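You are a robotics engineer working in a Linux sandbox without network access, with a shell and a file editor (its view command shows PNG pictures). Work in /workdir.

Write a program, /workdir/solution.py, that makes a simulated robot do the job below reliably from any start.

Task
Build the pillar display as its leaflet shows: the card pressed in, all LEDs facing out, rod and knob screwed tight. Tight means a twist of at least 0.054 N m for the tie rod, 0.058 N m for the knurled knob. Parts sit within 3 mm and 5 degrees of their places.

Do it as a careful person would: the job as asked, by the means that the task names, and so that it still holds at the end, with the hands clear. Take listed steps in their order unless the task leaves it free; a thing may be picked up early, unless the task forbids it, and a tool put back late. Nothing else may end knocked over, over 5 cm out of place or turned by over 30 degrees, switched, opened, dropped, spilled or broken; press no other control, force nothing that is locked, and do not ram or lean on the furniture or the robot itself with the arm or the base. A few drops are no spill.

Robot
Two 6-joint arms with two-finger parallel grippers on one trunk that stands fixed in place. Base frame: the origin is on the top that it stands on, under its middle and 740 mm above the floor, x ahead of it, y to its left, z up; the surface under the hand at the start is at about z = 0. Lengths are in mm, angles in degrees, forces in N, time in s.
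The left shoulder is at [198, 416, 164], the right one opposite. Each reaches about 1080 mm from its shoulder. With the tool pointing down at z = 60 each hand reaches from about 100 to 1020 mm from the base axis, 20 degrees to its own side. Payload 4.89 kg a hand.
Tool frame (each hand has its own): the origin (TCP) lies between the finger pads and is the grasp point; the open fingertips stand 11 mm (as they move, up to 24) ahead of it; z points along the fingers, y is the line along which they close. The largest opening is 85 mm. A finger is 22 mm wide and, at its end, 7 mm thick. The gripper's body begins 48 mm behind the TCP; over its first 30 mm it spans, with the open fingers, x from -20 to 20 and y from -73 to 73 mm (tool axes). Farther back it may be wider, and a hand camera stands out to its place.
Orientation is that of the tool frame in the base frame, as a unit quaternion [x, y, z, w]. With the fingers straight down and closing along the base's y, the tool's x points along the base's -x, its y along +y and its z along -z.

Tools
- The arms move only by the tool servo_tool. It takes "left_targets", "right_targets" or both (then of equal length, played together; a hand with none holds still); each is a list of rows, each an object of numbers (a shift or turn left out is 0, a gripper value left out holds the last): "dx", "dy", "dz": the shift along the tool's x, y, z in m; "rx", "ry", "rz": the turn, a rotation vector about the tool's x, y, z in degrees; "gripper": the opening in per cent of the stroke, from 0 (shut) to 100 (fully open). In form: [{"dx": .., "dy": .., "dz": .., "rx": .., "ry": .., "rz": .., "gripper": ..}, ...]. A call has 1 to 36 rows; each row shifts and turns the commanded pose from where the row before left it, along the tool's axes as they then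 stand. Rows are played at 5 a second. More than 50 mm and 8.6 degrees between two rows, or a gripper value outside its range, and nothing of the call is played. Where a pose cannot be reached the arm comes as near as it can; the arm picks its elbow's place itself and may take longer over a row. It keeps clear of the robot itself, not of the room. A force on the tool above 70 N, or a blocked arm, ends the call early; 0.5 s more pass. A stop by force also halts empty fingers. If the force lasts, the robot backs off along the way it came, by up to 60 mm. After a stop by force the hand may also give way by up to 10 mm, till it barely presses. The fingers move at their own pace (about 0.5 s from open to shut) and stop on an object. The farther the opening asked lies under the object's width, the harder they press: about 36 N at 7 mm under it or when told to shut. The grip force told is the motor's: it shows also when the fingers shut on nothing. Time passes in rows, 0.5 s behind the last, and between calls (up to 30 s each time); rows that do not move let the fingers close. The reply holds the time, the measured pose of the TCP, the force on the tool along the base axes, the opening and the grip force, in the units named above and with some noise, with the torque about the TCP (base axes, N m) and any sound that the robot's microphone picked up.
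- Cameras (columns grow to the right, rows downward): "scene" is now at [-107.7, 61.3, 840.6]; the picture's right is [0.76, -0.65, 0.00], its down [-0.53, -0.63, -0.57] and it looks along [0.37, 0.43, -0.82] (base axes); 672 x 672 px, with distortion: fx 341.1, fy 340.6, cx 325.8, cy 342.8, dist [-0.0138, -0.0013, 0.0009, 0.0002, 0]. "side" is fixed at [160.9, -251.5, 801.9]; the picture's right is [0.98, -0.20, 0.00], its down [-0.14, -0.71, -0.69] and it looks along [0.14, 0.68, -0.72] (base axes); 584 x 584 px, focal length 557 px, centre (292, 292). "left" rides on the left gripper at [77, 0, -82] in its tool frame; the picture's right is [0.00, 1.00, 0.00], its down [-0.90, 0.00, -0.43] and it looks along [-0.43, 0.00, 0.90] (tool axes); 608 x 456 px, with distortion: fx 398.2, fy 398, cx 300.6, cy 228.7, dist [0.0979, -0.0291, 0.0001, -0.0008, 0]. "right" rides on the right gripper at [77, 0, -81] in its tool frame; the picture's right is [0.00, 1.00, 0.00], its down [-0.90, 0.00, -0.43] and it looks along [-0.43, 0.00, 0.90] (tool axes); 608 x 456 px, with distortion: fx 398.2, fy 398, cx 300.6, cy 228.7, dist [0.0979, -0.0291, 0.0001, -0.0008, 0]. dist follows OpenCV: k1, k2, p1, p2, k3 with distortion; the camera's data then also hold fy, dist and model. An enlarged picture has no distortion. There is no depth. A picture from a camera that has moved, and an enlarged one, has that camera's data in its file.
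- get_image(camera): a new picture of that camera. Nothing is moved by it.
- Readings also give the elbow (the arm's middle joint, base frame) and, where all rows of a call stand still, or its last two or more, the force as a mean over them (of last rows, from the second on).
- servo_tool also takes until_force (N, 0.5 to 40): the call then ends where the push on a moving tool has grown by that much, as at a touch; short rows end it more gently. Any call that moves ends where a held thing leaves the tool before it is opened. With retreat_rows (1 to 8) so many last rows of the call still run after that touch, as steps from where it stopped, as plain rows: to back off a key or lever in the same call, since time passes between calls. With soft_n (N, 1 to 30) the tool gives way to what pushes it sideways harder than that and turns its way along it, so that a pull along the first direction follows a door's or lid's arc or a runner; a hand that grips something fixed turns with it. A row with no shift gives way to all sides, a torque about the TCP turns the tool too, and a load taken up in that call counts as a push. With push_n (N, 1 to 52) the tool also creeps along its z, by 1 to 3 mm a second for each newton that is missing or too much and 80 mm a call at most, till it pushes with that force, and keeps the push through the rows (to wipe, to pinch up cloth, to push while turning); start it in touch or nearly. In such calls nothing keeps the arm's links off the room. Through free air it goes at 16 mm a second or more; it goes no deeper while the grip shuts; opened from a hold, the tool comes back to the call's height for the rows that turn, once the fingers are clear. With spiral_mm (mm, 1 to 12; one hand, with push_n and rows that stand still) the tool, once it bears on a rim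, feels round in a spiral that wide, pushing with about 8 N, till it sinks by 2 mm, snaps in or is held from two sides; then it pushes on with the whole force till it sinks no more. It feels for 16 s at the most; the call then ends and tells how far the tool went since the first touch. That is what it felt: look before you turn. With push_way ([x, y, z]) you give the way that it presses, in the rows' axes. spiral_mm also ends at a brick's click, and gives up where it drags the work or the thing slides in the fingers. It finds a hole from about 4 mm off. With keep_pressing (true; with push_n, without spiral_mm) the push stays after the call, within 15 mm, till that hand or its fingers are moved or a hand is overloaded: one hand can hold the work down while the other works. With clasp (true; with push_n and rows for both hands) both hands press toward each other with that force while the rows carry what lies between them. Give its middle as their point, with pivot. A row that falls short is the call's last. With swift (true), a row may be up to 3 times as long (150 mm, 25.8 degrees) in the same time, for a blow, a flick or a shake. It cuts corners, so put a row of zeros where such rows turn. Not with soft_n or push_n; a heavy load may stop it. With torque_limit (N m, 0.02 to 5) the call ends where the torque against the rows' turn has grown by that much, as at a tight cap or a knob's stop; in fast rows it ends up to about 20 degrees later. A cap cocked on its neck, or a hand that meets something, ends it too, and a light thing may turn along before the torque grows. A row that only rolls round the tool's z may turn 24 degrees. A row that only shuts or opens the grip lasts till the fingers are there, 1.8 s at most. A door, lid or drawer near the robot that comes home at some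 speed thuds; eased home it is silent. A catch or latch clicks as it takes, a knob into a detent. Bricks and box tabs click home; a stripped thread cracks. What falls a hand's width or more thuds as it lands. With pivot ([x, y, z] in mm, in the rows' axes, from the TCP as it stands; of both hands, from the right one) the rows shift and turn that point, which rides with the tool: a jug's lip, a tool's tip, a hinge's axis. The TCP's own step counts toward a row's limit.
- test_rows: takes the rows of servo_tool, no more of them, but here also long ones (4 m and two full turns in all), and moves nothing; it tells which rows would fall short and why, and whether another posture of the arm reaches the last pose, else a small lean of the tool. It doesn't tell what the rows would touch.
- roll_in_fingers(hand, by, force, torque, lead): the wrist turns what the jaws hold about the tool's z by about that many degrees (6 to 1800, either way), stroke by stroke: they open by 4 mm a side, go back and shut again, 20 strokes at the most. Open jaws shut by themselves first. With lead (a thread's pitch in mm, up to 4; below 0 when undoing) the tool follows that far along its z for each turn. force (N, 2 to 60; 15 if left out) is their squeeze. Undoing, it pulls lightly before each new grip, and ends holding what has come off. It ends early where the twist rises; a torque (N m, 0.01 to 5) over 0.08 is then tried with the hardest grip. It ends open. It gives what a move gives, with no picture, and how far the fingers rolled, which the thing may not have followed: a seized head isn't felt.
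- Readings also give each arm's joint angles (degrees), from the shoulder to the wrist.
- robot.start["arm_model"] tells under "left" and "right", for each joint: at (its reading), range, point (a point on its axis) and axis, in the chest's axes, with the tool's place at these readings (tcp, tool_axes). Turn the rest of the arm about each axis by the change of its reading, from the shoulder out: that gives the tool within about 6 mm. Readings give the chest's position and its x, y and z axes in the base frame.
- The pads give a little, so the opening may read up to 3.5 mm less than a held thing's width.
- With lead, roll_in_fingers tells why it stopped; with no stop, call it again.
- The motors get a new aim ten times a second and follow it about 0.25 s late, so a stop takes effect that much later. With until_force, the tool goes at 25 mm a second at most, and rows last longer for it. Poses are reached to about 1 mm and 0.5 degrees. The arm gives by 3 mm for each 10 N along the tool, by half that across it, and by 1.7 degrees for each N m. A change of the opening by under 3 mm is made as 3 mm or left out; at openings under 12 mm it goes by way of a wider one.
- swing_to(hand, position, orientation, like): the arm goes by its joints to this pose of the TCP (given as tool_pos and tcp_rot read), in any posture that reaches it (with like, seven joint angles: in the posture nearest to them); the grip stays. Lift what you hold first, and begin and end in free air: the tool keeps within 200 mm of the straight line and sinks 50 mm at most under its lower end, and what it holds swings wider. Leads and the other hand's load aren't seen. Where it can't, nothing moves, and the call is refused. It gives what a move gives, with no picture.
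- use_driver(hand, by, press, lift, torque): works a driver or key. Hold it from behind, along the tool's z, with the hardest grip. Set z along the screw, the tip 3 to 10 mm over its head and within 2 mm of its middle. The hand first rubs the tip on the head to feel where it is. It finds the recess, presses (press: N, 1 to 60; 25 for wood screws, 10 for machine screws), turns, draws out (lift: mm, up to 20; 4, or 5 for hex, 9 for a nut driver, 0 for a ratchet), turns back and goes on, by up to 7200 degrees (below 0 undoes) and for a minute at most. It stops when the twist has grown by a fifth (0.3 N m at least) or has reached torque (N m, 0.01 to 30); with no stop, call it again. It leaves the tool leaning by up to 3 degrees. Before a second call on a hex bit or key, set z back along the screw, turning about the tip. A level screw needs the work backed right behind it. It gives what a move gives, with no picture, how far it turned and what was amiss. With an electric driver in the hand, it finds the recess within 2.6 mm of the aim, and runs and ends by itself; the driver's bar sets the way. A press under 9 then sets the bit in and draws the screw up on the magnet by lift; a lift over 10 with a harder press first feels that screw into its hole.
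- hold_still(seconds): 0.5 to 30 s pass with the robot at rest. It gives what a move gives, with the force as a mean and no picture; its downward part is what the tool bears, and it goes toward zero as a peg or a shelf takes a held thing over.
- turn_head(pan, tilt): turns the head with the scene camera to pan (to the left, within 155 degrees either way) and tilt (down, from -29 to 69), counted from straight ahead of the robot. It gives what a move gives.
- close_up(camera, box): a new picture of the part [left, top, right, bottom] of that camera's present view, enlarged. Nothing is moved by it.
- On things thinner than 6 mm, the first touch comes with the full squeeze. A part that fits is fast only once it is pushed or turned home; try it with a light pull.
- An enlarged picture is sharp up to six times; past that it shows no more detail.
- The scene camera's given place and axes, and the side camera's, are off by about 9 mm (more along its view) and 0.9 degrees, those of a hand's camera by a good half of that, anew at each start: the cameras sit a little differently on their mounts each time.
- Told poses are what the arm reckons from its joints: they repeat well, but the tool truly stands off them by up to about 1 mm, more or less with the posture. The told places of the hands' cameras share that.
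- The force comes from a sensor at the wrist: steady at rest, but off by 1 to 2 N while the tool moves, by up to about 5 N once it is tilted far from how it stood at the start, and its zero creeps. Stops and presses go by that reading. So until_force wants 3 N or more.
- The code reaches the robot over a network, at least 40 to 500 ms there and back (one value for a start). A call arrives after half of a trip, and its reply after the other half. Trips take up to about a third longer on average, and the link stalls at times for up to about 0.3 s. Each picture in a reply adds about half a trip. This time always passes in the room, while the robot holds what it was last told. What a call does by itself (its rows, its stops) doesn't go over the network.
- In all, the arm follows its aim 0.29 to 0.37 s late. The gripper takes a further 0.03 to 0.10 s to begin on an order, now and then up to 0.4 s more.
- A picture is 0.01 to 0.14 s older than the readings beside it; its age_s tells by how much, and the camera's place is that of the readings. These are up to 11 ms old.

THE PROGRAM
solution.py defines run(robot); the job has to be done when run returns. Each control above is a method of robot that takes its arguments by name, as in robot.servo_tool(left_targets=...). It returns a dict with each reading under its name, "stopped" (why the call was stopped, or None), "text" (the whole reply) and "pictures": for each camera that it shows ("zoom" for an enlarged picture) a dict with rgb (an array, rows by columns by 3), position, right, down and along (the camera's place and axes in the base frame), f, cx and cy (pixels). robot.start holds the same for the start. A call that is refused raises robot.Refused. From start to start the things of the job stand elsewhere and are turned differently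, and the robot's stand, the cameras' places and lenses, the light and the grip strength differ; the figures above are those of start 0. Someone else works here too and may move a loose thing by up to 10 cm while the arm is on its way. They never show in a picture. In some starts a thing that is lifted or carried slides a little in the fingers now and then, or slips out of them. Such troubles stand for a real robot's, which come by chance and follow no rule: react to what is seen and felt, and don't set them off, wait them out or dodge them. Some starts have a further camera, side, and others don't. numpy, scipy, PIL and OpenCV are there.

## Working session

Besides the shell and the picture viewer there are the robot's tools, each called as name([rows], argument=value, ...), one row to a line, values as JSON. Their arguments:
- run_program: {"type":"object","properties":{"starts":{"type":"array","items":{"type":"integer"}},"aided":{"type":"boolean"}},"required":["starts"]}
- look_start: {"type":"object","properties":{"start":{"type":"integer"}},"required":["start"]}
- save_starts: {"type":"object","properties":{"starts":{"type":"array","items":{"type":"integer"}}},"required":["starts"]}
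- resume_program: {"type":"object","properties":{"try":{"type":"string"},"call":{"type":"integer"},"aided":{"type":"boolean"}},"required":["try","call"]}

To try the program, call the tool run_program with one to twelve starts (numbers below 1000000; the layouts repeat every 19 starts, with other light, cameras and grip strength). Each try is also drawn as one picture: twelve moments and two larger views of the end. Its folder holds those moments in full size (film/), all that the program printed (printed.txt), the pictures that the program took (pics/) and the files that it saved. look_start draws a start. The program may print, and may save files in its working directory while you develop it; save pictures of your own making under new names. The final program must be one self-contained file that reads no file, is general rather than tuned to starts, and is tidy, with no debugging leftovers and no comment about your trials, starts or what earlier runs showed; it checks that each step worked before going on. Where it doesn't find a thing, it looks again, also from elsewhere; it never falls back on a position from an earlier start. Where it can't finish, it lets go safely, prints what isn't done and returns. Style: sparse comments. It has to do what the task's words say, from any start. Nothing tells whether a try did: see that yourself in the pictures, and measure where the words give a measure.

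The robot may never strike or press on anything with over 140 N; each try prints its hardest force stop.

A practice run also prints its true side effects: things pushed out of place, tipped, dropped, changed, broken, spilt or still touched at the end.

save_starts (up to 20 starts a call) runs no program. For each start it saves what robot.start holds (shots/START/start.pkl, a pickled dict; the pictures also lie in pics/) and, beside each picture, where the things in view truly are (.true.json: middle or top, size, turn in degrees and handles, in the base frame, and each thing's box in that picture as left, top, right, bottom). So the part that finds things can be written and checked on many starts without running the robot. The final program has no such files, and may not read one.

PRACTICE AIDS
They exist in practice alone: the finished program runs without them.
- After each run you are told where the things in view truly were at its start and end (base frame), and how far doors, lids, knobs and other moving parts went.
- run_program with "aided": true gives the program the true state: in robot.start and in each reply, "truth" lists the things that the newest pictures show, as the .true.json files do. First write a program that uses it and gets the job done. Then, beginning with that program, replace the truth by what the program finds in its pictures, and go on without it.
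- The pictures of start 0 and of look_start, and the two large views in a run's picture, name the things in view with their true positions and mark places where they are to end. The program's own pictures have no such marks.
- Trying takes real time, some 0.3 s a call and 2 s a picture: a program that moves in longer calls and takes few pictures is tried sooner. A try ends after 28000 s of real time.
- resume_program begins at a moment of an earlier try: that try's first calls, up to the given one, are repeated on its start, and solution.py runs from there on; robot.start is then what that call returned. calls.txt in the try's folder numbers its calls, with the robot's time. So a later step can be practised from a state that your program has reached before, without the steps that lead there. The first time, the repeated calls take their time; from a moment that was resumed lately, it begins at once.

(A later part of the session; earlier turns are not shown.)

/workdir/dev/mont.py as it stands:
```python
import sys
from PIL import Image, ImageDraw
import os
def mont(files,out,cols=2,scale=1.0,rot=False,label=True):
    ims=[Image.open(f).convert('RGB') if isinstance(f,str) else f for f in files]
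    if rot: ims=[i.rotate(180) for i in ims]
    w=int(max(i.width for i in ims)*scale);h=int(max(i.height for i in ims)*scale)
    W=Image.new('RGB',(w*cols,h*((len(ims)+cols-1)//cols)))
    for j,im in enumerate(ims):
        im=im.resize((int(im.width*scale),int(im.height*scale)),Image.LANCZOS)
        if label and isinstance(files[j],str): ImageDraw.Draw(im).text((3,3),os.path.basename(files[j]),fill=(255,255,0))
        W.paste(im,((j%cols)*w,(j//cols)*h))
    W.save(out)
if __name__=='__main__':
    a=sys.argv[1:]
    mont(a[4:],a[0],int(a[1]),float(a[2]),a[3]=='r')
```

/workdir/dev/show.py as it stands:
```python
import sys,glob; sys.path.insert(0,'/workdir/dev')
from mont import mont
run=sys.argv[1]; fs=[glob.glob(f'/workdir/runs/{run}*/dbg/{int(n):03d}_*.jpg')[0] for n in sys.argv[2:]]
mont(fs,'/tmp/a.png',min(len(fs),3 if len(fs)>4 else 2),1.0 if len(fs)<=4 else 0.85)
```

```bash
cd /workdir; python3 dev/chk.py 051; grep -c leant runs/051*/trace.txt
```

```text
== 051_start110
118 room [72.82 17.97] [23.19 19.04]
148 slide rack [72.82 17.97] [74.5 19.6]
176 slide base [23.19 19.04] [25.9 19.9]
613 over module [0. 0.] [0.3 -0.1 126.0 0.0 -0.2 0.0]
740 slide rack [-74.5 -19.6] [-76.2 -19. ]
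745 hand module 2 [1.9 0.0 -0.5 -0. -1. -0. ] #83
833 hand knob 2 [-0. -0. -1.8 0. 0. -0. ] #100
rolls [900, 900, 192, 1, 900, 900, 213, 9] locates 0 hops 4 end 1021 roll the twist at the wrist rose to
== 051_start111
208 pull -2.26 2.6500000000000004
547 over module [0. 0.] [0.2 0.0 125.5 0.0 0.1 -0.1 ]
581 hand module 2 [1.3 0. 0.9 -0. -0.4 0. ] #60
781 pull -1.15 -0.34999999999999987
789 over knob [1.8 0. ] [0.0 0.2 12.5 -0.0 0.0 0.0]
800 pull 0.67 1.3900000000000001
818 pull 0.28 1.05
837 pull 0.08 0.8999999999999999
rolls [890, 900, 201, 1, 890, 900, 226, 1] locates 0 hops 9 end 1034 roll the twist at the wrist rose to
== 051_start112
513 over module [0. 0.] [0.1 0.3 126.1 0.0 -0.1 -0.0]
590 hand module 2 [-0.0 -0. 0.2 0. 0.0 -0. ] #68
706 trouble the knob stands otherwise than it was thought to
741 pull -0.42 -0.8899999999999999
749 over knob [1.8 0. ] [0.1 0.2 12.4 0.3 0.2 0. ]
759 pull 0.37 -0.08000000000000002
777 pull 0.54 0.31000000000000005
rolls [900, 900, 157, 1, 900, 900, 234, 1] locates 0 hops 7 end 962 roll the twist at the wrist rose to 
== 051_start113
106 room [14.97 -0.88] [0. 0.]
128 slide rack [14.97 -0.88] [15.8 -0.7]
511 hand post 2 [-2.3 -0. -2.1 0. 1.0 -0. ] #50
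558 over module [0. 0.] [0.4 0.1 124.8 0.2 0.1 0.1]
642 hand module 2 [3.3 0.0 -4.6 -0. -1.5 0. ] #73
725 trouble the module does not go in
734 hand module 2 [-6.3 0.0 -5.8 0. 3.0 0. ] #79
750 seated module n=172 s=0.18 #81
764 far module [373. 293.] 0.61 0.60 0.60 #82
788 near module 0.52 #83
788 found module None True 0 [337.2 172.8 19.1 12.1 -109.4 -137.7] 
788 choose module left 22.0 None [290. 648. 0.] 66 65
809 pin2 module 0.5 [-0.1 -0.1 0.0 -0.0 0.0 0.4 ] n=192 s=0.5 #84
836 seated module n=162 s=0.17 #86
856 far module [290. 648.] 0.62 0.62 0.62 #87
880 near module 0.60 #88
880 found module None True 0 [287.6 764.9 6.5 -0.7 126.9 -126.9] 
880 choose module left 29.3 None [290. 648. 0.] 66 65
897 pin2 module 0.5 [-0. 0. 0.0 -0. 0.0 -0. ] n=171 s=0.7 #89
942 far module [290. 648.] 0.31 0.31 0.31 #92
967 near module 0.21 #93
994 far module [373. 293.] 0.23 0.20 0.19 #94
1018 near module 0.15 #95
1046 far module [390. 468.] 0.62 0.62 0.61 #96
1071 near module 0.21 #97
1098 far module [520. 648.] 0.30 0.30 0.21 #98
1120 near module 0.19 #99
1120 found module None True 0 [290.5 648.5 0.1 -0.0 -0.1 179.3] 
1140 pin2 module 0.2 [0.0 0.1 -0.2 0.1 -0.0 0.3] n=237 s=0.6 #100
1162 over module [0. 0.] [0.3 0.2 126.4 0.0 -0.0 -0.1]
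1235 dropped cap [373.99 115.58 181.31]
1238 trouble the cap left the fingers
1255 far cap [374. 116.] 0.86 0.86 0.86 #117
1276 near cap 0.83 #118
1276 found cap None False 0 [374.5 114.3 0. -0. -0. -102.9] 
1337 dropped knob [323.13 187.54 219.9 ]
1340 trouble the knob left the fingers
1354 far knob [323. 188.] 0.41 0.22 0.22 #129
1371 near knob 0.65 #130
1371 found knob None True 0 [286.5 129.1 14.0 52.5 -89.8 -90.6] 
1371 choose knob right 21.4 None [490. 208. 0.] 28 45
1420 pin2 knob 0.5 [-0.3 0. 0.0 -0.4 0.1 -0. ] n=154 s=0.9 #136
1436 hand knob 2 [-0. -0.0 3.8 -0. 0. 0. ] #138
rolls [900, 900, 204, 1, 900, 900, 204, 7] locates 0 hops 17 end 1664 roll the twist at the wrist rose to
== 051_start114
96 survey 20 [750. 1070. -920.] base 0.60 holder 1.09 rack 1.17 cap 1.33 knob 1.18
158 room [0. 0.] [29.52 5.37]
186 slide base [29.52 5.37] [30.2 4.6]
268 hand rod 2 [-0.8 0.8 1.0 0.4 0.4 0. ] #24
572 hand post 2 [-0.9 -0. -1.8 0. 0.4 -0. ] #47
664 over module [0. 0.] [-0. -0.2 126.5 -0.1 -0.0 0.1]
711 hand module 2 [-2.6 -0. -3.2 -0. 1.5 -0. ] #71
756 hand module 2 [-2.8 0.0 0.9 0. 1.6 0. ] #78
872 hand cap 2 [0.0 -0.0 -3.2 -0.1 0.0 0.0] #96
rolls [900, 900, 207, 0, 900, 900, 245, 0] locates 4 hops 6 end 1109 roll the twist at the wrist rose to
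== 051_start115
118 trouble the holder stands otherwise than it was thought to
453 hand post 2 [0.1 -0. -1.6 -0. -0.0 -0. ] #30
591 hand post 2 [-0. 0.0 -2.3 0.0 0. -0. ] #54
634 over module [0. 0.] [0.1 -0.5 126.0 -0.2 -0.0 0.0]
829 hand cap 2 [-0.2 0.0 -2.3 -0.1 0.1 0.2] #94
842 choose knob left 3.4 None [377. 33. 0.] 28 20
864 trouble the knob stands otherwise than it was thought to
902 look knob 0.06 n=128 s=0.02 #100
905 trouble the knob has to be looked at again
949 trouble the knob could not be taken where it lay
1012 far knob [168. -38.] 0.70 0.30 0.26 #102
1056 near knob 0.71 #103
1056 found knob None False 0 [162.8 -29.7 0. 0. 0. -35.6 ] 
1102 trouble the knob could not be taken where it lay
1162 far knob [172. -80.] 0.66 0.28 0.26 #104
1192 near knob 0.69 #105
1192 found knob None False 0 [174.8 -73.5 0. 0. 0. -43.3] 
1192 choose knob right 5.3 None [377. 32. 0.] 28 20
1236 hand knob 2 [-0. -0.0 -1.5 -0. -0. -0. ] #110
rolls [900, 900, 191, 1, 900, 900, 219, 0] locates 1 hops 5 end 1471 roll the twist at the wrist rose to
runs/051_start110/trace.txt:0
runs/051_start111/trace.txt:0
runs/051_start112/trace.txt:0
runs/051_start113/trace.txt:0
runs/051_start114/trace.txt:0
runs/051_start115/trace.txt:0
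```

```bash
cd /workdir; grep -v " spot \| cal \| orient " runs/051_start113/log.txt | awk '$1>=620 && $1<=945' | cut -c1-150; python3 dev/show.py 051_start113 72 73 74 75 78 79
```

```text
627 look rack 0.88 n=85 s=0.96 [0.28 0.26 0.45 0.   0.   0.04] #69
631 pin module 0.99 [1.64 0.1  0.45 0.03 0.09 0.75]  n=169 s=0.62 [1.68 0.09 0.45 0.03 0.09 0.75] #70
631 pin module -0.93 [  -1.19   -0.      0.41    0.      0.05 -179.1 ]  n=162 s=0.60 [ 1.19  0.02  0.41 -0.03  0.    0.9 ] #71
637 seize module False 13.3 [-0.48 -0.28  0.63 -0.16  0.18  0.23] [ 1.66  0.3  -0.43]
639 hand module 1 [ 2.81  0.02 -4.62 -0.   -1.31 -0.  ]  n=170 s=0.00 [0. 0. 0. 0. 0. 0.] #72
642 hand module 2 [ 3.31  0.02 -4.67 -0.   -1.51  0.  ]  n=171 s=0.00 [0. 0. 0. 0. 0. 0.] #73
648 look base 0.82 n=577 s=0.79 [-0.43 -0.04  0.14  0.    0.   -0.05] #74
648 hand module 1 [-0.32 -0.   -0.03 -0.    0.14  0.  ]  n=177 s=0.00 [0. 0. 0. 0. 0. 0.] #75
653 over module [0. 0.] [ -0.41  -0.38 125.99   0.05   0.11   0.2 ]
656 touch module True [  0.06  -0.21 122.06  -0.04  -0.02   0.22] [ 1.4 -0.9 -0.3] 
656 there base n=256 s=0.85 [ 0.05 -0.15  0.22 -0.02  0.07  0.05] #76
658 over module [1.8 0. ] [ -0.4    0.01 125.36  -0.14  -0.01  -0.24]
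660 touch module True [  1.4    0.01 120.56  -0.14  -0.01  -0.24] [ 1.5 -0.8 -0.6] 
663 over module [-1.8  0. ] [  0.61  -0.04 124.36  -0.14  -0.01  -0.24]
666 touch module True [ -1.52  -0.35 120.16  -0.14  -0.01  -0.24] [ 1.5 -0.5 -0.6] 
668 over module [3.6 0. ] [  0.44   1.07 123.71   0.35  -0.19   0.26]
672 touch module True [  4.     0.85 117.91   0.35  -0.19   0.26] [ 1.7 -1.5 -0.9] 
674 over module [-3.6  0. ] [ -0.05  -0.15 124.29  -0.06   0.09   0.22]
677 touch module True [ -3.36   0.25 117.89  -0.06   0.09   0.22] [ 1.7 -0.9 -0.7] 
680 over module [5.4 0. ] [  0.27  -0.51 124.43  -0.12  -0.12  -0.24]
682 touch module True [  4.61  -0.59 115.46  -0.14  -0.01  -0.24] [ 1.5 -1.2 -0.5] 
686 over module [-5.4  0. ] [  0.22  -0.3  124.86  -0.14  -0.01  -0.24]
688 touch module True [ -4.87  -0.31 116.96  -0.14  -0.01  -0.24] [ 1.5 -1.2 -1. ] 
691 over module [0.  2.5] [ -0.75  -0.03 124.36  -0.04  -0.02   0.22]
693 touch module True [ -0.57   2.45 115.29  -0.06   0.09   0.22] [ 1.7 -1.   0. ] 
696 over module [ 0.  -2.5] [  0.03   0.15 123.63   0.14   0.26   0.17]
699 touch module True [  0.3   -2.7  114.39  -0.06   0.12   0.21] [ 1.6 -0.9 -0.9] 
702 over module [1.8 2.5] [  0.14  -0.03 123.82   0.34  -0.16  -0.34]
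704 touch module True [  1.54   3.33 113.95   0.32  -0.05  -0.33] [ 1.5 -1.  -0.8] 
707 over module [ 1.8 -2.5] [  0.18  -0.27 123.66  -0.04  -0.02   0.22]
710 touch module True [  1.72  -2.9  113.29  -0.06   0.12   0.21] [ 1.4 -1.4  0. ] 
713 over module [-1.8  2.5] [  0.39   0.08 123.56  -0.04  -0.02   0.22]
716 touch module True [ -1.53   2.7  114.09  -0.06   0.12   0.21] [ 1.9 -0.9  0.7] 
718 over module [-1.8 -2.5] [  0.24  -0.76 124.27  -0.22  -0.38  -0.32]
721 touch module True [ -1.56  -3.26 114.07  -0.22  -0.38  -0.32] [ 1.4 -1.   0.1] 
725 trouble the module does not go in
731 look rack 0.89 n=56 s=0.93 [ 0.03  0.14 -0.19  0.    0.   -0.05] #77
731 hand module 1 [-8.36  0.   -5.06  0.    4.09  0.  ]  n=174 s=0.00 [0. 0. 0. 0. 0. 0.] #78
734 hand module 2 [-6.32  0.01 -5.84  0.    3.04  0.  ]  n=176 s=0.00 [0. 0. 0. 0. 0. 0.] #79
740 over module [0 0] [-0.55  0.89 28.58 -0.    0.42  0.17]
744 touch module True [-0.38  0.67  7.88 -0.02  0.4   0.09] [2. 0. 0.] 
744 there rack n=81 s=0.95 [-0.05  0.01  0.37 -0.13  0.04  0.08] #80
750 seated module  n=172 s=0.18 [-1.35 -0.34  0.35 -0.14 -0.    0.29] #81
764 follow cap 0.85 [ 6.78 -4.39 -0.22  0.    0.   -0.05]
764 follow knob 0.85 [9.66 5.64 0.   0.   0.   0.  ]
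764 far module [373. 293.] 0.61 0.60 0.60 #82
788 near module 0.52  #83
788 found module None True 0 [ 337.23  172.82   19.19   12.14 -109.45 -137.79] 
788 choose module left 22.0 None [290. 648.   0.] 66 65
809 pin2 module 0.52 [-0.13 -0.11  0.03 -0.03  0.01  0.4 ]  n=192 s=0.58 [-0.05  0.2   0.33  0.    0.    0.  ] #84
815 seize module False 67.0 [-0.31  0.16 -0.79 -0.11 -0.21 -0.04] [ 0.83  0.46 -0.2 ]
827 hand module 1 [ 0.   -0.03 -0.78 -0.12  0.   -0.  ]  n=196 s=0.00 [0. 0. 0. 0. 0. 0.] #85
831 over module [0 0] [-0.14 -0.28  4.7  -0.09  0.09  0.14]
833 touch module True [-0.24 -0.74  0.81 -0.17  0.09  0.14] [1.2 0.  0.2] 
836 seated module  n=162 s=0.17 [ 0.04  0.82 -0.47 -0.24 -0.3   0.48] #86
856 far module [290. 648.] 0.62 0.62 0.62 #87
880 near module 0.60  #88
880 found module None True 0 [ 287.67  764.97    6.5    -0.75  126.94 -126.94] 
880 choose module left 29.3 None [290. 648.   0.] 66 65
897 pin2 module 0.56 [-0.    0.    0.05 -0.    0.01 -0.  ]  n=171 s=0.75 [ 0.1  -0.47  0.7   0.    0.    0.  ] #89
903 seize module False 66.2 [-0.53  0.55  0.64 -0.11  0.32  0.19] [ 1.7  -0.67  2.24]
912 hand module 1 [-0.    0.02  0.54 -0.15  0.   -0.  ]  n=202 s=0.00 [0. 0. 0. 0. 0. 0.] #90
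917 over module [0 0] [-0.99 -0.53  5.15 -0.01  0.19  0.31]
919 touch module True [-0.55 -0.78  1.66  0.04  0.09  0.16] [ 1.4 -0.2  0.4] 
922 seated module  n=176 s=0.50 [ 0.52 -0.1  -1.43  0.08  0.01 -0.06] #91
942 far module [290. 648.] 0.31 0.31 0.31 #92
```

View /tmp/a.png

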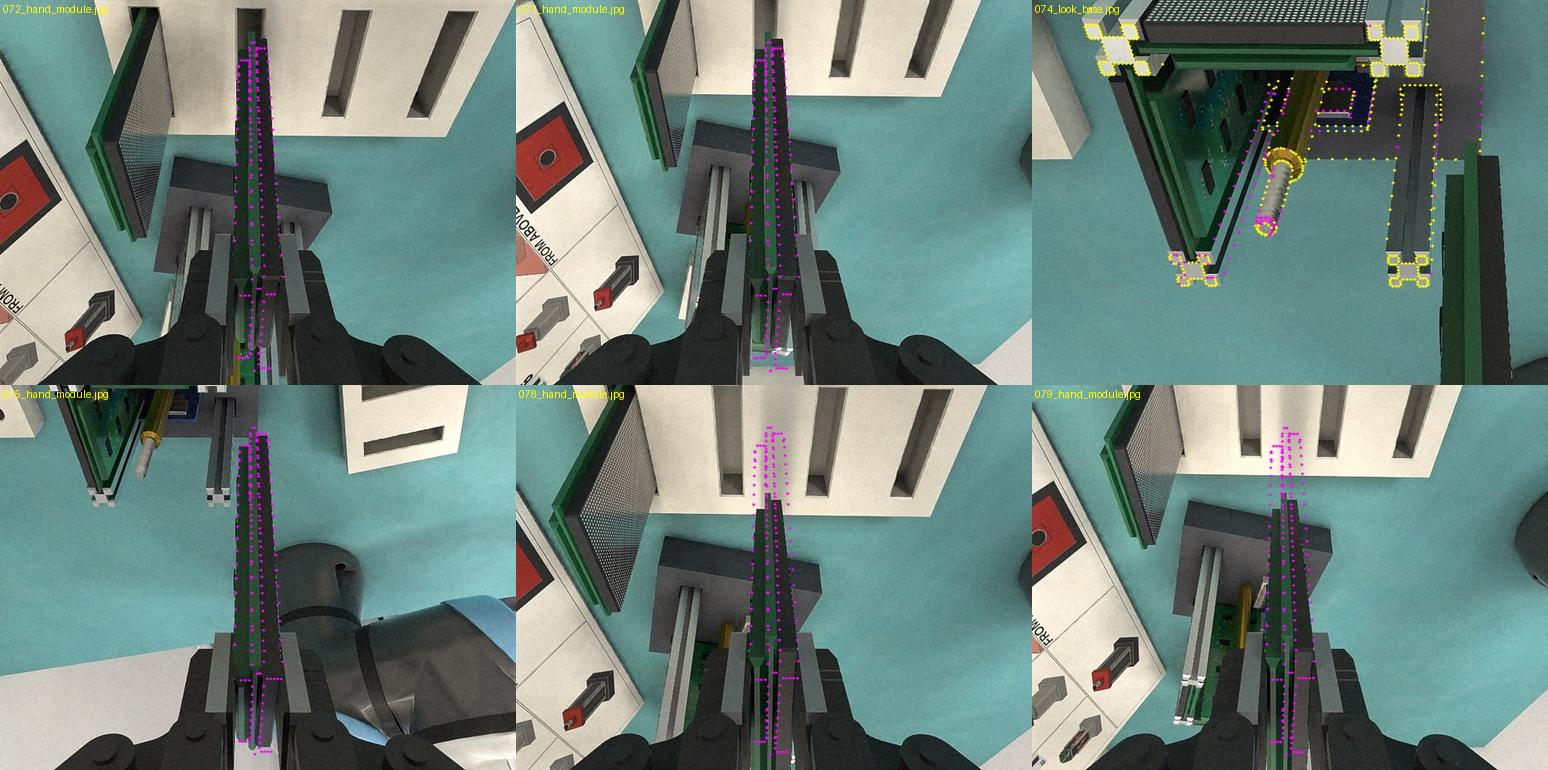

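```bash
cd /workdir; wc -l src/*.py; ls runs | tail -20; cat dev/ed.py
```

```text
   258 src/a_shapes.py
   233 src/b_arm.py
   329 src/c_plan.py
   208 src/d_view.py
   184 src/e_find.py
   384 src/ee_stray.py
   308 src/f_rig.py
   398 src/g_sight.py
   488 src/h_job.py
  2790 total
045_start58
045_start68
045_start71
045_start78
045_start79
046_start71
047_start71
048_start78
049_start78
050_start105
050_start106
050_start107
050_start108
050_start109
051_start110
051_start111
051_start112
051_start113
051_start114
051_start115
def sub(p,a,b):
    p={'e':'e_'}.get(p,p)
    p='/workdir/src/'+[f for f in __import__('os').listdir('/workdir/src') if f.startswith(p)][0]
    s=open(p).read(); assert s.count(a)==1,(p,s.count(a),a); open(p,'w').write(s.replace(a,b))
def cut(p,a,b,new):
    p={'e':'e_'}.get(p,p)
    p='/workdir/src/'+[f for f in __import__('os').listdir('/workdir/src') if f.startswith(p)][0]
    s=open(p).read(); assert s.count(a)==1,(p,s.count(a),a); i=s.index(a); j=len(s) if b is None else s.index(b,i+1); open(p,'w').write(s[:i]+new+s[j:])
```

```bash
cd /workdir; cat src/h_job.py
```

```text
# ---------------------------------------------------------------- the job

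TIGHT = 0.08  # N m
NAMES = {'card': 'card', 'rod': 'tie rod', 'post': 'corner post', 'module': 'LED module', 'cap': 'cap', 'knob': 'knob'}


class Slid(Trouble):
    """The held part has slid so far that it has to be taken anew."""


def hops(option):
    """Offsets to try in turn when a part does not go in."""
    if option.parent is None:
        return [(0, 0)]
    if option.grasp.edgewise:
        return [(0, y * (1.4 if option.part.kind == 'card' else 3)) for y in (0, 1, -1, 2, -2, 3, -3, 4, -4)]
    if option.parent.kind == 'rack':
        return [(0, 0), (3, 0), (-3, 0), (6, 0), (-6, 0), (0, 3), (0, -3)]
    if option.part.kind == 'module':
        return [(1.8 * x, 0) for x in (0, 1, -1, 2, -2, 3, -3)] + [(x, y) for x in (0, 1.8, -1.8) for y in (2.5, -2.5)]
    rings = [(r * math.cos(a), r * math.sin(a)) for r, n in ((1.8, 6), (3.6, 10))
             for a in np.arange(n) * 2 * math.pi / n]
    return [(0, 0)] + sorted(rings, key=lambda hop: math.hypot(hop[0], 1.2 * hop[1]))


class Job:
    def __init__(self, robot):
        self.rig = Rig(robot)
        self.world = self.rig.world
        self.planner = Planner(self.world)
        self.sight = Sight(self.rig, self.planner)
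        self.base, self.rack = self.sight.kit['base'], self.sight.kit['rack']
        self.todo = list(ORDER)
        self.rack_moved, self.lost, self.card_home = np.zeros(2), None, False

    def clearance(self, part, grasp):
        """How far the hand draws back from a grasp to have its fingers well over the part."""
        return part.corners()[:, 2].max() - apply(part.T @ grasp.G, (0, 0, PAD))[2] + 40

    def seize(self, option):
        """Looks at a part and shuts the fingers on it."""
        part, arm, grasp = option.part, option.arm, option.grasp
        height = self.clearance(part, grasp)
        self.sight.calibrate(arm)
        if not part.astray:
            self.rig.spread(arm, 85)
            self.sight.look([arm], part.parent or part, part.T @ grasp.G)
        self.rig.spread(arm, grasp.width + SPARE)
        self.rig.travel(arm, part.drawn(grasp.G, height))
        try:
            self.sight.pinpoint(arm, part)
            self.close_on(option, height)
        except Missing:
            if not part.astray:
                self.sight.look([arm], part.parent or part)
            raise

    def close_on(self, option, height):
        part, arm, grasp = option.part, option.arm, option.grasp
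        self.rig.move(arm, [part.drawn(grasp.G, h) for h in (height, height - 24)], 15)
        blocked = self.rig.feel(arm, part.T @ grasp.G)
        if not blocked:
            self.rig.grip(arm, 0)
        note('seize', part.kind, blocked, arm.opening, untwist(inv(arm.T) @ part.T @ grasp.G), self.rig.force(arm))  # DBG
        if blocked or abs(arm.opening - grasp.width) > 2.5:
            self.world.shunned[arm].append(part.T @ grasp.G)
            self.rig.grip(arm, grasp.width + SPARE)
            self.rig.move(arm, part.drawn(grasp.G, height), 15)
            raise Missing(f'the fingers missed the {part.kind}')

    def take(self, option):
        """Takes a part and lifts it; True if it had fallen into its seat and could be finished where it was."""
        part, arm, grasp = option.part, option.arm, option.grasp
        self.seize(option)
        if part.parent is self.rack and len(self.world.on(self.rack)) == 1 and norm(self.rack_moved) > 20:
            self.slide(option, self.rack, -self.rack_moved)
        pad, depth = shift(z=PAD), stroke_of(part, part.parent) + part.sunk
        off = untwist(inv(arm.T @ pad) @ part.T @ grasp.G @ pad) * (1, 0, 1, 0, 1, 0)
        lifted = [part.drawn(grasp.G, depth + HOVER)]
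        entered = option.parent is self.base and misfit(part, raised(option.target, self.height(option))) < 3
        if not part.astray:
            part.home = part.parent, part.local
        part.attach(arm, arm.T @ pad @ twist(off) @ inv(grasp.G @ pad))
        part.views, part.sunk = [], 0
        arm.held, arm.gripped, arm.slid, self.rig.sounds = part, arm.opening, 0.0, ''
        if entered and self.height(option) < option.stroke + 1.5 and self.holds(option):
            return True
        if depth == 0:
            low = raised(arm.aim, 6)
            aside = (self.rig.way_up(arm, low, 0) or [low])[0]
            lifted = [low, aside, raised(aside, HOVER - 6)]
        self.rig.move(arm, lifted, 10)
        return False

    def slide(self, option, thing, offset):
        """Drags a thing by what is in the fingers, easing its weight so that it does not jam."""
        arm, before = option.arm, option.arm.T
        start = raised(arm.aim, 3)
        self.rig.move(arm, start, pressing=True)
        self.rig.feel(arm, shift(*offset * (1 + 3 / norm(offset))) @ start, 35)
        self.rig.move(arm, shift(*(arm.T - before)[:2, 3]) @ before)
        moved = (arm.T - before)[:2, 3]
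        note('slide', thing.kind, offset, moved)  # DBG
        thing.local = shift(*moved) @ thing.local
        if thing is self.rack:
            self.rack_moved = self.rack_moved + moved

    def let_go(self, option):
        arm = option.arm
        self.rig.grip(arm, option.grasp.width + LOOSE)
        self.rig.move(arm, raised(arm.aim, self.clearance(option.part, option.grasp)), 15)

    def make_room(self):
        """Slides the rack and the base away from a shoulder where they stand too near it."""
        for _ in range(3):
            offsets = self.planner.make_room(self.base, self.rack, self.todo)
            note('room', *offsets)  # DBG
            if not np.any(offsets):
                return
            for thing, offset in zip((self.rack, self.base), offsets):
                option = self.planner.drag(thing, offset) if offset.any() else None
                if option:
                    self.seize(option)
                    self.slide(option, thing, offset)
                    self.let_go(option)
                    self.sight.look([option.arm], thing, option.arm.T)

    def prepare(self):
        main = min(self.world.arms, key=lambda arm: norm(arm.foot - self.base.T[:3, 3]))
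        self.sight.calibrate(main)
        for kind in ('rack', 'holder'):
            self.sight.look(self.world.arms, self.sight.kit[kind])
        self.sight.fence()
        self.make_room()

    def detour(self, part):
        """A first move for a part on the table that cannot go to the base as it is."""
        planner, spots = self.planner, self.sight.free_spots(part)
        if not part.astray:
            return planner.relay(part, spots, lambda: planner.to_base(part, self.base))
        option = planner.rescue(part, self.base, spots)
        if option or part.kind == 'cap':
            return option
        return planner.relay(part, self.sight.free_spots(part, part.shape.height / 2),
                             lambda: planner.rescue(part, self.base, spots[:4]), lying(part))

    def nudge(self, part):
        """Pushes a stray part that cannot be taken where it lies to where it can, or at least to another place."""
        kept, others = part.local, []
        visited = [T for thing, T in self.sight.refuted if thing is part]
        for arm, T, offset in itertools.islice(self.planner.pushes(part, visited), 24):
            part.local = shift(*offset) @ kept
            good, part.local = self.detour(part), kept
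            if not good:
                others.append((arm, T, offset))
            elif self.push(part, arm, T, offset):
                return True
        return any(self.push(part, *way) for way in others[:3])

    def push(self, part, arm, T, offset):
        """Sets the shut fingers down behind a part and pushes it; False if they came down on something."""
        self.rig.grip(arm, 0)
        self.rig.travel(arm, raised(T, 40))
        self.rig.feel(arm, raised(T, -3), 5, 3, 5)
        start = raised(arm.T, 1.5)
        down = gap(start, T)[0] < 3
        if down:
            self.rig.move(arm, start)
            self.rig.feel(arm, shift(*offset) @ start, 7, 3)
            part.local = shift(*(arm.T - start)[:2, 3]) @ part.local
            self.rig.move(arm, shift(*-3 * unit(offset)) @ arm.aim)
        note('nudge', part.kind, offset, untwist(inv(T) @ start), (arm.T - start)[:3, 3], self.rig.force(arm))  # DBG
        self.rig.move(arm, raised(arm.aim, 40), 15)
        return down

    def choose(self, kind):
        loose = next((t for t in self.world.things if t.kind == kind and t.parent is None), None)
        option = self.planner.next_move(kind, self.base) or loose and self.detour(loose)
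        if loose and (option is None and (loose.astray or not self.planner.all_picks(loose))
                      or loose.astray and self.sight.trust(loose, loose.T) < 0.65):
            self.nudge(loose)
            self.lose(loose)
            raise Trouble(f'the {kind} could not be taken where it lay')
        if option is None:
            self.make_room()
            raise Trouble(f'no arm can bring the {kind} to the base')
        note('choose', kind, option.arm.name, f'{option.cost:.1f}', option.parent and option.parent.kind, np.round(option.seat[:3, 3]), option.grasp.width, f'{math.degrees(math.acos(min(1, -option.grasp.G[2, 2]))):.0f}')  # DBG
        return option

    def height(self, option):
        """How far the part is above its seat."""
        return option.part.T[2, 3] - option.target[2, 3]

    def check_grasp(self, option, limit):
        part, arm = option.part, option.arm
        self.sight.in_hand(arm)
        swing = gap(inv(part.local), option.grasp.G)[1] * (part.kind == 'cap')
        if option.parent is self.base and (arm.slid > limit or swing > 3.5):
            raise Slid(f'the {part.kind} has slid in the fingers')

    def aim(self, option):
        """Measures the seat and the held part from beside the seat, then goes over it."""
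        part, arm = option.part, option.arm

        def over(height):
            return raised(option.target @ inv(part.local), option.stroke + HOVER + height)
        if option.parent is None:
            self.rig.travel(arm, over(0))
        else:
            y = over(0)[:3, 1]
            poses = [((abs(a) + abs(b) + h) / 30, shift(*(a * unit(np.cross(UP, y)) + b * y)) @ over(h))
                     for a in (0, -40) for b in (22, -22, 50, -50) for h in (5, 35)]
            self.sight.look([arm], option.parent, over(0), poses)
        self.check_grasp(option, 8 if part.kind == 'card' else math.inf)
        self.rig.travel(arm, over(0))

    def insert(self, option):
        """Lowers the held part into its seat; if that fails, it is drawn straight out again unless it holds fast."""
        try:
            self.feel_in(option)
        except Trouble as trouble:
            out = raised(option.arm.aim, max(option.stroke - self.height(option), 0) + HOVER)
            if isinstance(trouble, Dropped) or not self.rig.feel(option.arm, out, 10):
                raise

    def feel_in(self, option):
        part, arm = option.part, option.arm
        height = option.stroke + 2
        for k, hop in enumerate(hops(option)):
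            goal = option.target @ shift(*hop) @ inv(part.local)
            self.rig.feel(arm, raised(goal, height + 3))
            note('over', part.kind, np.round(hop, 1), untwist(inv(option.target @ shift(*hop)) @ part.T))  # DBG
            touched = self.rig.feel(arm, raised(goal, -8), 6, 3.5, 10)
            note('touch', part.kind, touched, untwist(inv(option.target) @ part.T), self.rig.force(arm), truth(part))  # DBG
            if not touched or k == 0 and option.parent and self.sight.has_moved(arm, option.parent):
                break
            height = max(self.height(option), option.stroke)
            if self.holds(option):
                return
            option.rim = min(option.rim, self.height(option))
            self.rig.move(arm, raised(arm.aim, max(height - self.height(option), 0) + 3), 10)
        raise (Slid if arm.slid > 2.5 and k else Trouble)(f'the {part.kind} does not go in')

    def holds(self, option):
        """Finishes what the first touch began, and tells whether the part may be let go."""
        kind, height = option.part.kind, self.height(option)
        if option.parent is self.base and kind == 'card':
            return self.press_card(option)
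        if option.parent is self.base and kind in ('rod', 'knob'):
            return self.start_thread(option)
        if kind != 'cap' and 4 < height < min(option.stroke - 8, 30):
            self.rig.feel(option.arm, raised(option.arm.aim, -height - 8), 12, 3.5, 10)
            self.rig.move(option.arm, raised(option.arm.aim, 1.5))
            return True
        return height < (4 if option.parent else 12)

    def press_card(self, option):
        """Presses until the slot snaps; hard only once the slot has a hold of the card."""
        arm = option.arm
        if self.height(option) < 0.5 and 'snap' not in self.rig.sounds and not self.resists(arm, arm.T):
            return False
        if not self.snaps(arm, 15):
            entered = option.part.T
            if self.height(option) > max(option.rim - 1.2, 2) and not self.resists(arm, arm.T):
                return False
            if not self.snaps(arm, 24):
                if not self.resists(arm, arm.T):
                    raise Slid('the card has slid in the fingers')
                if option.grasp.edgewise:
                    return True
                self.bear_on_shield(option, raised(entered, 0.7))
                if not (self.snaps(arm, 32) or self.snaps(arm, 40) or self.resists(arm, arm.T)):
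                    raise Slid('the card does not hold')
        self.rig.feel(arm, raised(arm.aim, -8), 10, 2)
        note('card', f'{self.height(option):.1f}', self.rig.force(arm))  # DBG
        self.card_home = True
        return True

    def snaps(self, arm, force):
        """Presses straight down, allowing for the arm's greater give along the tool, unless a snap has been heard."""
        if 'snap' not in self.rig.sounds:
            give = 0.15 * force * (UP + arm.T[2, 2] * arm.T[:3, 2])
            self.rig.move(arm, shift(*-give - 7 * UP) @ arm.T, 2, until_force=force)
            note('card', force, f'{arm.held.T[2, 3] - 35.5:.1f}', self.rig.reply.get('heard'), self.rig.force(arm))  # DBG
        return 'snap' in self.rig.sounds

    def bear_on_shield(self, option, card):
        """Takes the card anew by its top, with the fingertips on the ledge of its shield, where they cannot slide."""
        arm = option.arm
        tips = apply(arm.T, lattice((-11, 11), (0,), (fingertip(2),)))
        tip = tips[tips[:, 2] < tips[:, 2].min() + 1].mean(0)
        self.rig.grip(arm, option.grasp.width + LOOSE)
        with suppress(Trouble):
            self.rig.move(arm, shift(*apply(card, (0, 0, 52.7)) - tip) @ arm.T, 10)
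        self.rig.grip(arm, 0)
        option.part.attach(arm, card)
        arm.gripped, arm.slid = arm.opening, SAG
        note('shield', arm.opening)  # DBG

    def resists(self, arm, T):
        """Whether the held part resists a light pull from the tool pose T."""
        self.rig.move(arm, T, pressing=True)
        rest = self.rig.force(arm)[2]
        self.rig.move(arm, raised(T, 2), pressing=True)
        note('pull', rest, rest - self.rig.force(arm)[2])  # DBG
        return rest - self.rig.force(arm)[2] > 1.5

    def start_thread(self, option):
        """Gives the part half a turn and tries with a light pull whether the thread has taken."""
        arm, axis, start = option.arm, option.target, raised(option.arm.aim, -1)
        spare = max(math.degrees(arm.config(start)[5]) + 169, 0)
        poses = [axis @ turn(z=-a) @ inv(axis) @ start for a in FIRST_TURN if a <= spare]
        self.rig.move(arm, poses, pressing=True)
        note('turned', f'{self.height(option):.1f}', self.rig.force(arm))  # DBG
        taken = self.resists(arm, raised(poses[-1], 1))
        self.rig.move(arm, raised(poses[-1], 0.8) if taken else [raised(T, 3) for T in poses[::-1]])
        return taken

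    def tighten(self, option):
        """Turns a part whose thread has taken until the twist stops it twice at the same place."""
        arm, stops, turned = option.arm, 0, 0.0
        self.rig.grip(arm, option.grasp.width + LOOSE)
        centre = apply(option.target @ option.grasp.G, (0, 0, option.stroke * -0.6))
        centred = np.r_[arm.config(shift(*centre) @ DOWN)[:5], arm.config(arm.T)[5]]
        self.rig.move(arm, curve(arm, [arm.config(arm.aim), centred]))
        while stops < 2 and turned < 4000:
            reply = self.rig.read(self.rig.robot.roll_in_fingers(hand=arm.name, by=900, lead=1.0, torque=TIGHT))
            arm.aim, rolled = arm.T, abs(float(reply.get('fingers rolled', 900)))
            note('roll', reply['stopped'], rolled, arm.T[:3, 3], reply.get('heard'), arm.config(arm.T)[5])  # DBG
            stops = 0 if not reply['stopped'] else stops + 1 if rolled < 12 else 1
            turned += max(rolled, 45)
        return stops == 2

    def release(self, option):
        """Lets go of a part that is down in its place, and checks that it stays there."""
        part, arm, fitted = option.part, option.arm, option.parent is self.base
        arm.held = None
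        part.attach(option.parent, option.target)
        if fitted and part.kind in ('rod', 'knob'):
            good = self.tighten(option)
            self.let_go(option)
        else:
            self.let_go(option)
            good = self.card_home if fitted and part.kind == 'card' else self.sight.seated(arm, part)
        if not good or not fitted and part.kind not in TOPS and (part.parent is None or part.kind == 'card'):
            self.lose(part, doubt=not good)
        elif fitted:
            self.todo.remove(part.kind)

    def refuge(self, option, at_home):
        """Where the held part can be put for a new grasp: where it came from, or on the bare table."""
        part, (parent, seat), places = option.part, option.part.home, []
        stands = [([np.eye(4)], 0)] * (part.kind not in ('card', 'rod'))
        for rests, length in stands + [(lying(part), part.shape.height / 2)] * (part.kind != 'cap'):
            spots = self.sight.free_spots(part, length)
            places += [(None, table_seats(some, rests)) for some in (spots[:6], spots[6:]) if some]
        places.insert(0 if at_home and parent else len(places), (parent, [seat @ turn(z=a) for a in TURNS[part.kind]]))
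        return next(filter(None, (self.planner.seating(part, option.arm, option.grasp, *p) for p in places)), option)

    def deliver(self, option):
        """Places the held part; after a failure it tries afresh, and in the end stands the part somewhere safe."""
        part, arm, grasp = option.part, option.arm, option.grasp
        at_home = itertools.cycle((True, False, False))
        for attempt in range(8):
            try:
                if attempt == 0 and part.upright:
                    self.check_grasp(option, 7 if part.shape.height < 100 else 14)
                self.aim(option)
                self.insert(option)
                return option
            except Trouble as trouble:
                if isinstance(trouble, Dropped):
                    raise
                print(f'Trying again: {trouble}.')
                note('trouble', trouble)  # DBG
                onward = attempt < 3 and option.parent is self.base and not isinstance(trouble, Slid)
            onward = onward and self.planner.seating(part, arm, grasp, *self.planner.open_seats(part, self.base))
            option = onward or self.refuge(option, next(at_home))
        raise Trouble(f'the {part.kind} cannot be set down')

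    def lose(self, part, doubt=True):
        """Strikes a part off what is known, so that it is looked for next."""
        part.attach(None, part.T)
        self.sight.refuted += [(part, part.T)] * doubt
        self.world.things.remove(part)
        self.lost = part

    def open_seats(self, part):
        return [self.base.T @ seat for seat in self.planner.open_seats(part, self.base)[1]]

    def recover(self):
        """Finds the lost part; it may be in a seat, in its holder or anywhere around."""
        part, (parent, local) = self.lost, self.lost.home or (None, self.lost.local)
        home, last = local if parent is None else parent.T @ local, part.T[:2, 3]
        places = [last]
        for place in [home[:2, 3], self.base.T[:2, 3]] + [last + 230 * turn(z=a)[:2, 0] for a in range(0, 360, 60)]:
            places += [place] if norm(places - place).min() > 130 else []
        likely = [home, part.T, level(part.T)] + self.open_seats(part)[::len(TURNS[part.kind])]
        part.local, part.views = self.sight.search(part, places, likely)
        if part.kind in ('post', 'module') and part.T[2, 2] < -0.3:
            part.local = part.T @ end_for_end(part)
        if part.shape.rounds:
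            part.local = part.T @ turn(z=math.degrees(math.atan2(-part.T[2, 0], part.T[2, 1])))
        self.world.things.append(part)
        self.lost, part.home = None, (parent, local)
        seat = min(self.open_seats(part), key=lambda S: misfit(part, S))
        if misfit(part, seat) < 4 and part.kind in ('post', 'module', 'cap'):
            part.attach(self.base, seat)
            part.views = []
            self.todo.remove(part.kind)
        elif parent and min(misfit(part, parent.T @ local @ turn(z=a)) for a in range(0, 360, 90)) < 7:
            part.attach(parent, part.T)
        elif part.kind in TOPS and misfit(part, level(part.T)) < 3:
            part.local, part.views = level(part.T), []
        elif part.upright:
            under = [t for t in self.sight.standing() if box_distances(part.T[:3, 3], t.T, t.shape.boxes) < 45]
            part.sunk = max([stroke_of(part, t) for t in under] + [0])
        note('found', part.kind, part.parent and part.parent.kind, part.astray, part.sunk, untwist(part.T), truth(part))  # DBG

    def step(self):
        if self.lost:
            return self.recover()
        option = self.choose(self.todo[0])
        part, arm = option.part, option.arm
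        try:
            self.release(option if self.take(option) else self.deliver(option))
        except Dropped:
            note('dropped', part.kind, part.T[:3, 3])  # DBG
            arm.held = None
            self.lose(part)
            self.rig.grip(arm, option.grasp.width + LOOSE)
            self.rig.move(arm, raised(arm.aim, max(OVERHEAD - arm.T[2, 3], 40)), 15)
            raise
        except Missing:
            self.lose(part)
            raise

    def loosen(self):
        """Opens fingers that were left shut."""
        for arm in self.world.arms:
            if arm.shut and arm.held is None:
                self.rig.grip(arm, arm.opening + LOOSE)

    def persist(self, action, attempts=6):
        for attempt in range(attempts):
            try:
                return action()
            except Trouble as trouble:
                if attempt == attempts - 1 or isinstance(trouble, Hopeless) or any(arm.held for arm in self.world.arms):
                    raise
                print(f'Trying again: {trouble}.')
                note('trouble', trouble)  # DBG
                self.loosen()

    def build(self):
        self.sight.survey()
        self.persist(self.prepare)
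        for _ in range(5 * len(ORDER)):
            if not self.todo:
                return
            self.persist(self.step)
        raise Trouble('too many attempts have failed')

    def withdraw(self):
        """Lowers what is still held until it is borne, lets go and raises the hands."""
        for arm in self.world.arms:
            with suppress(Trouble):
                if arm.held:
                    self.rig.feel(arm, raised(arm.aim, -arm.held.corners()[:, 2].min() - 8), 5)
            arm.held = None
            with suppress(Trouble):
                self.loosen()
                if arm.T[2, 3] < OVERHEAD + 70:
                    self.rig.move(arm, raised(arm.aim, OVERHEAD + 70 - arm.T[2, 3]), 15)


def run(robot):
    job = Job(robot)
    start_notes(job)  # DBG
    try:
        job.build()
        print('The pillar display is built.')
    except Exception as trouble:
        note('STOP', __import__('traceback').format_exc())  # DBG
        print(f'Stopped: {trouble}. Not done:', ', '.join(NAMES[kind] for kind in job.todo))
    job.withdraw()
```

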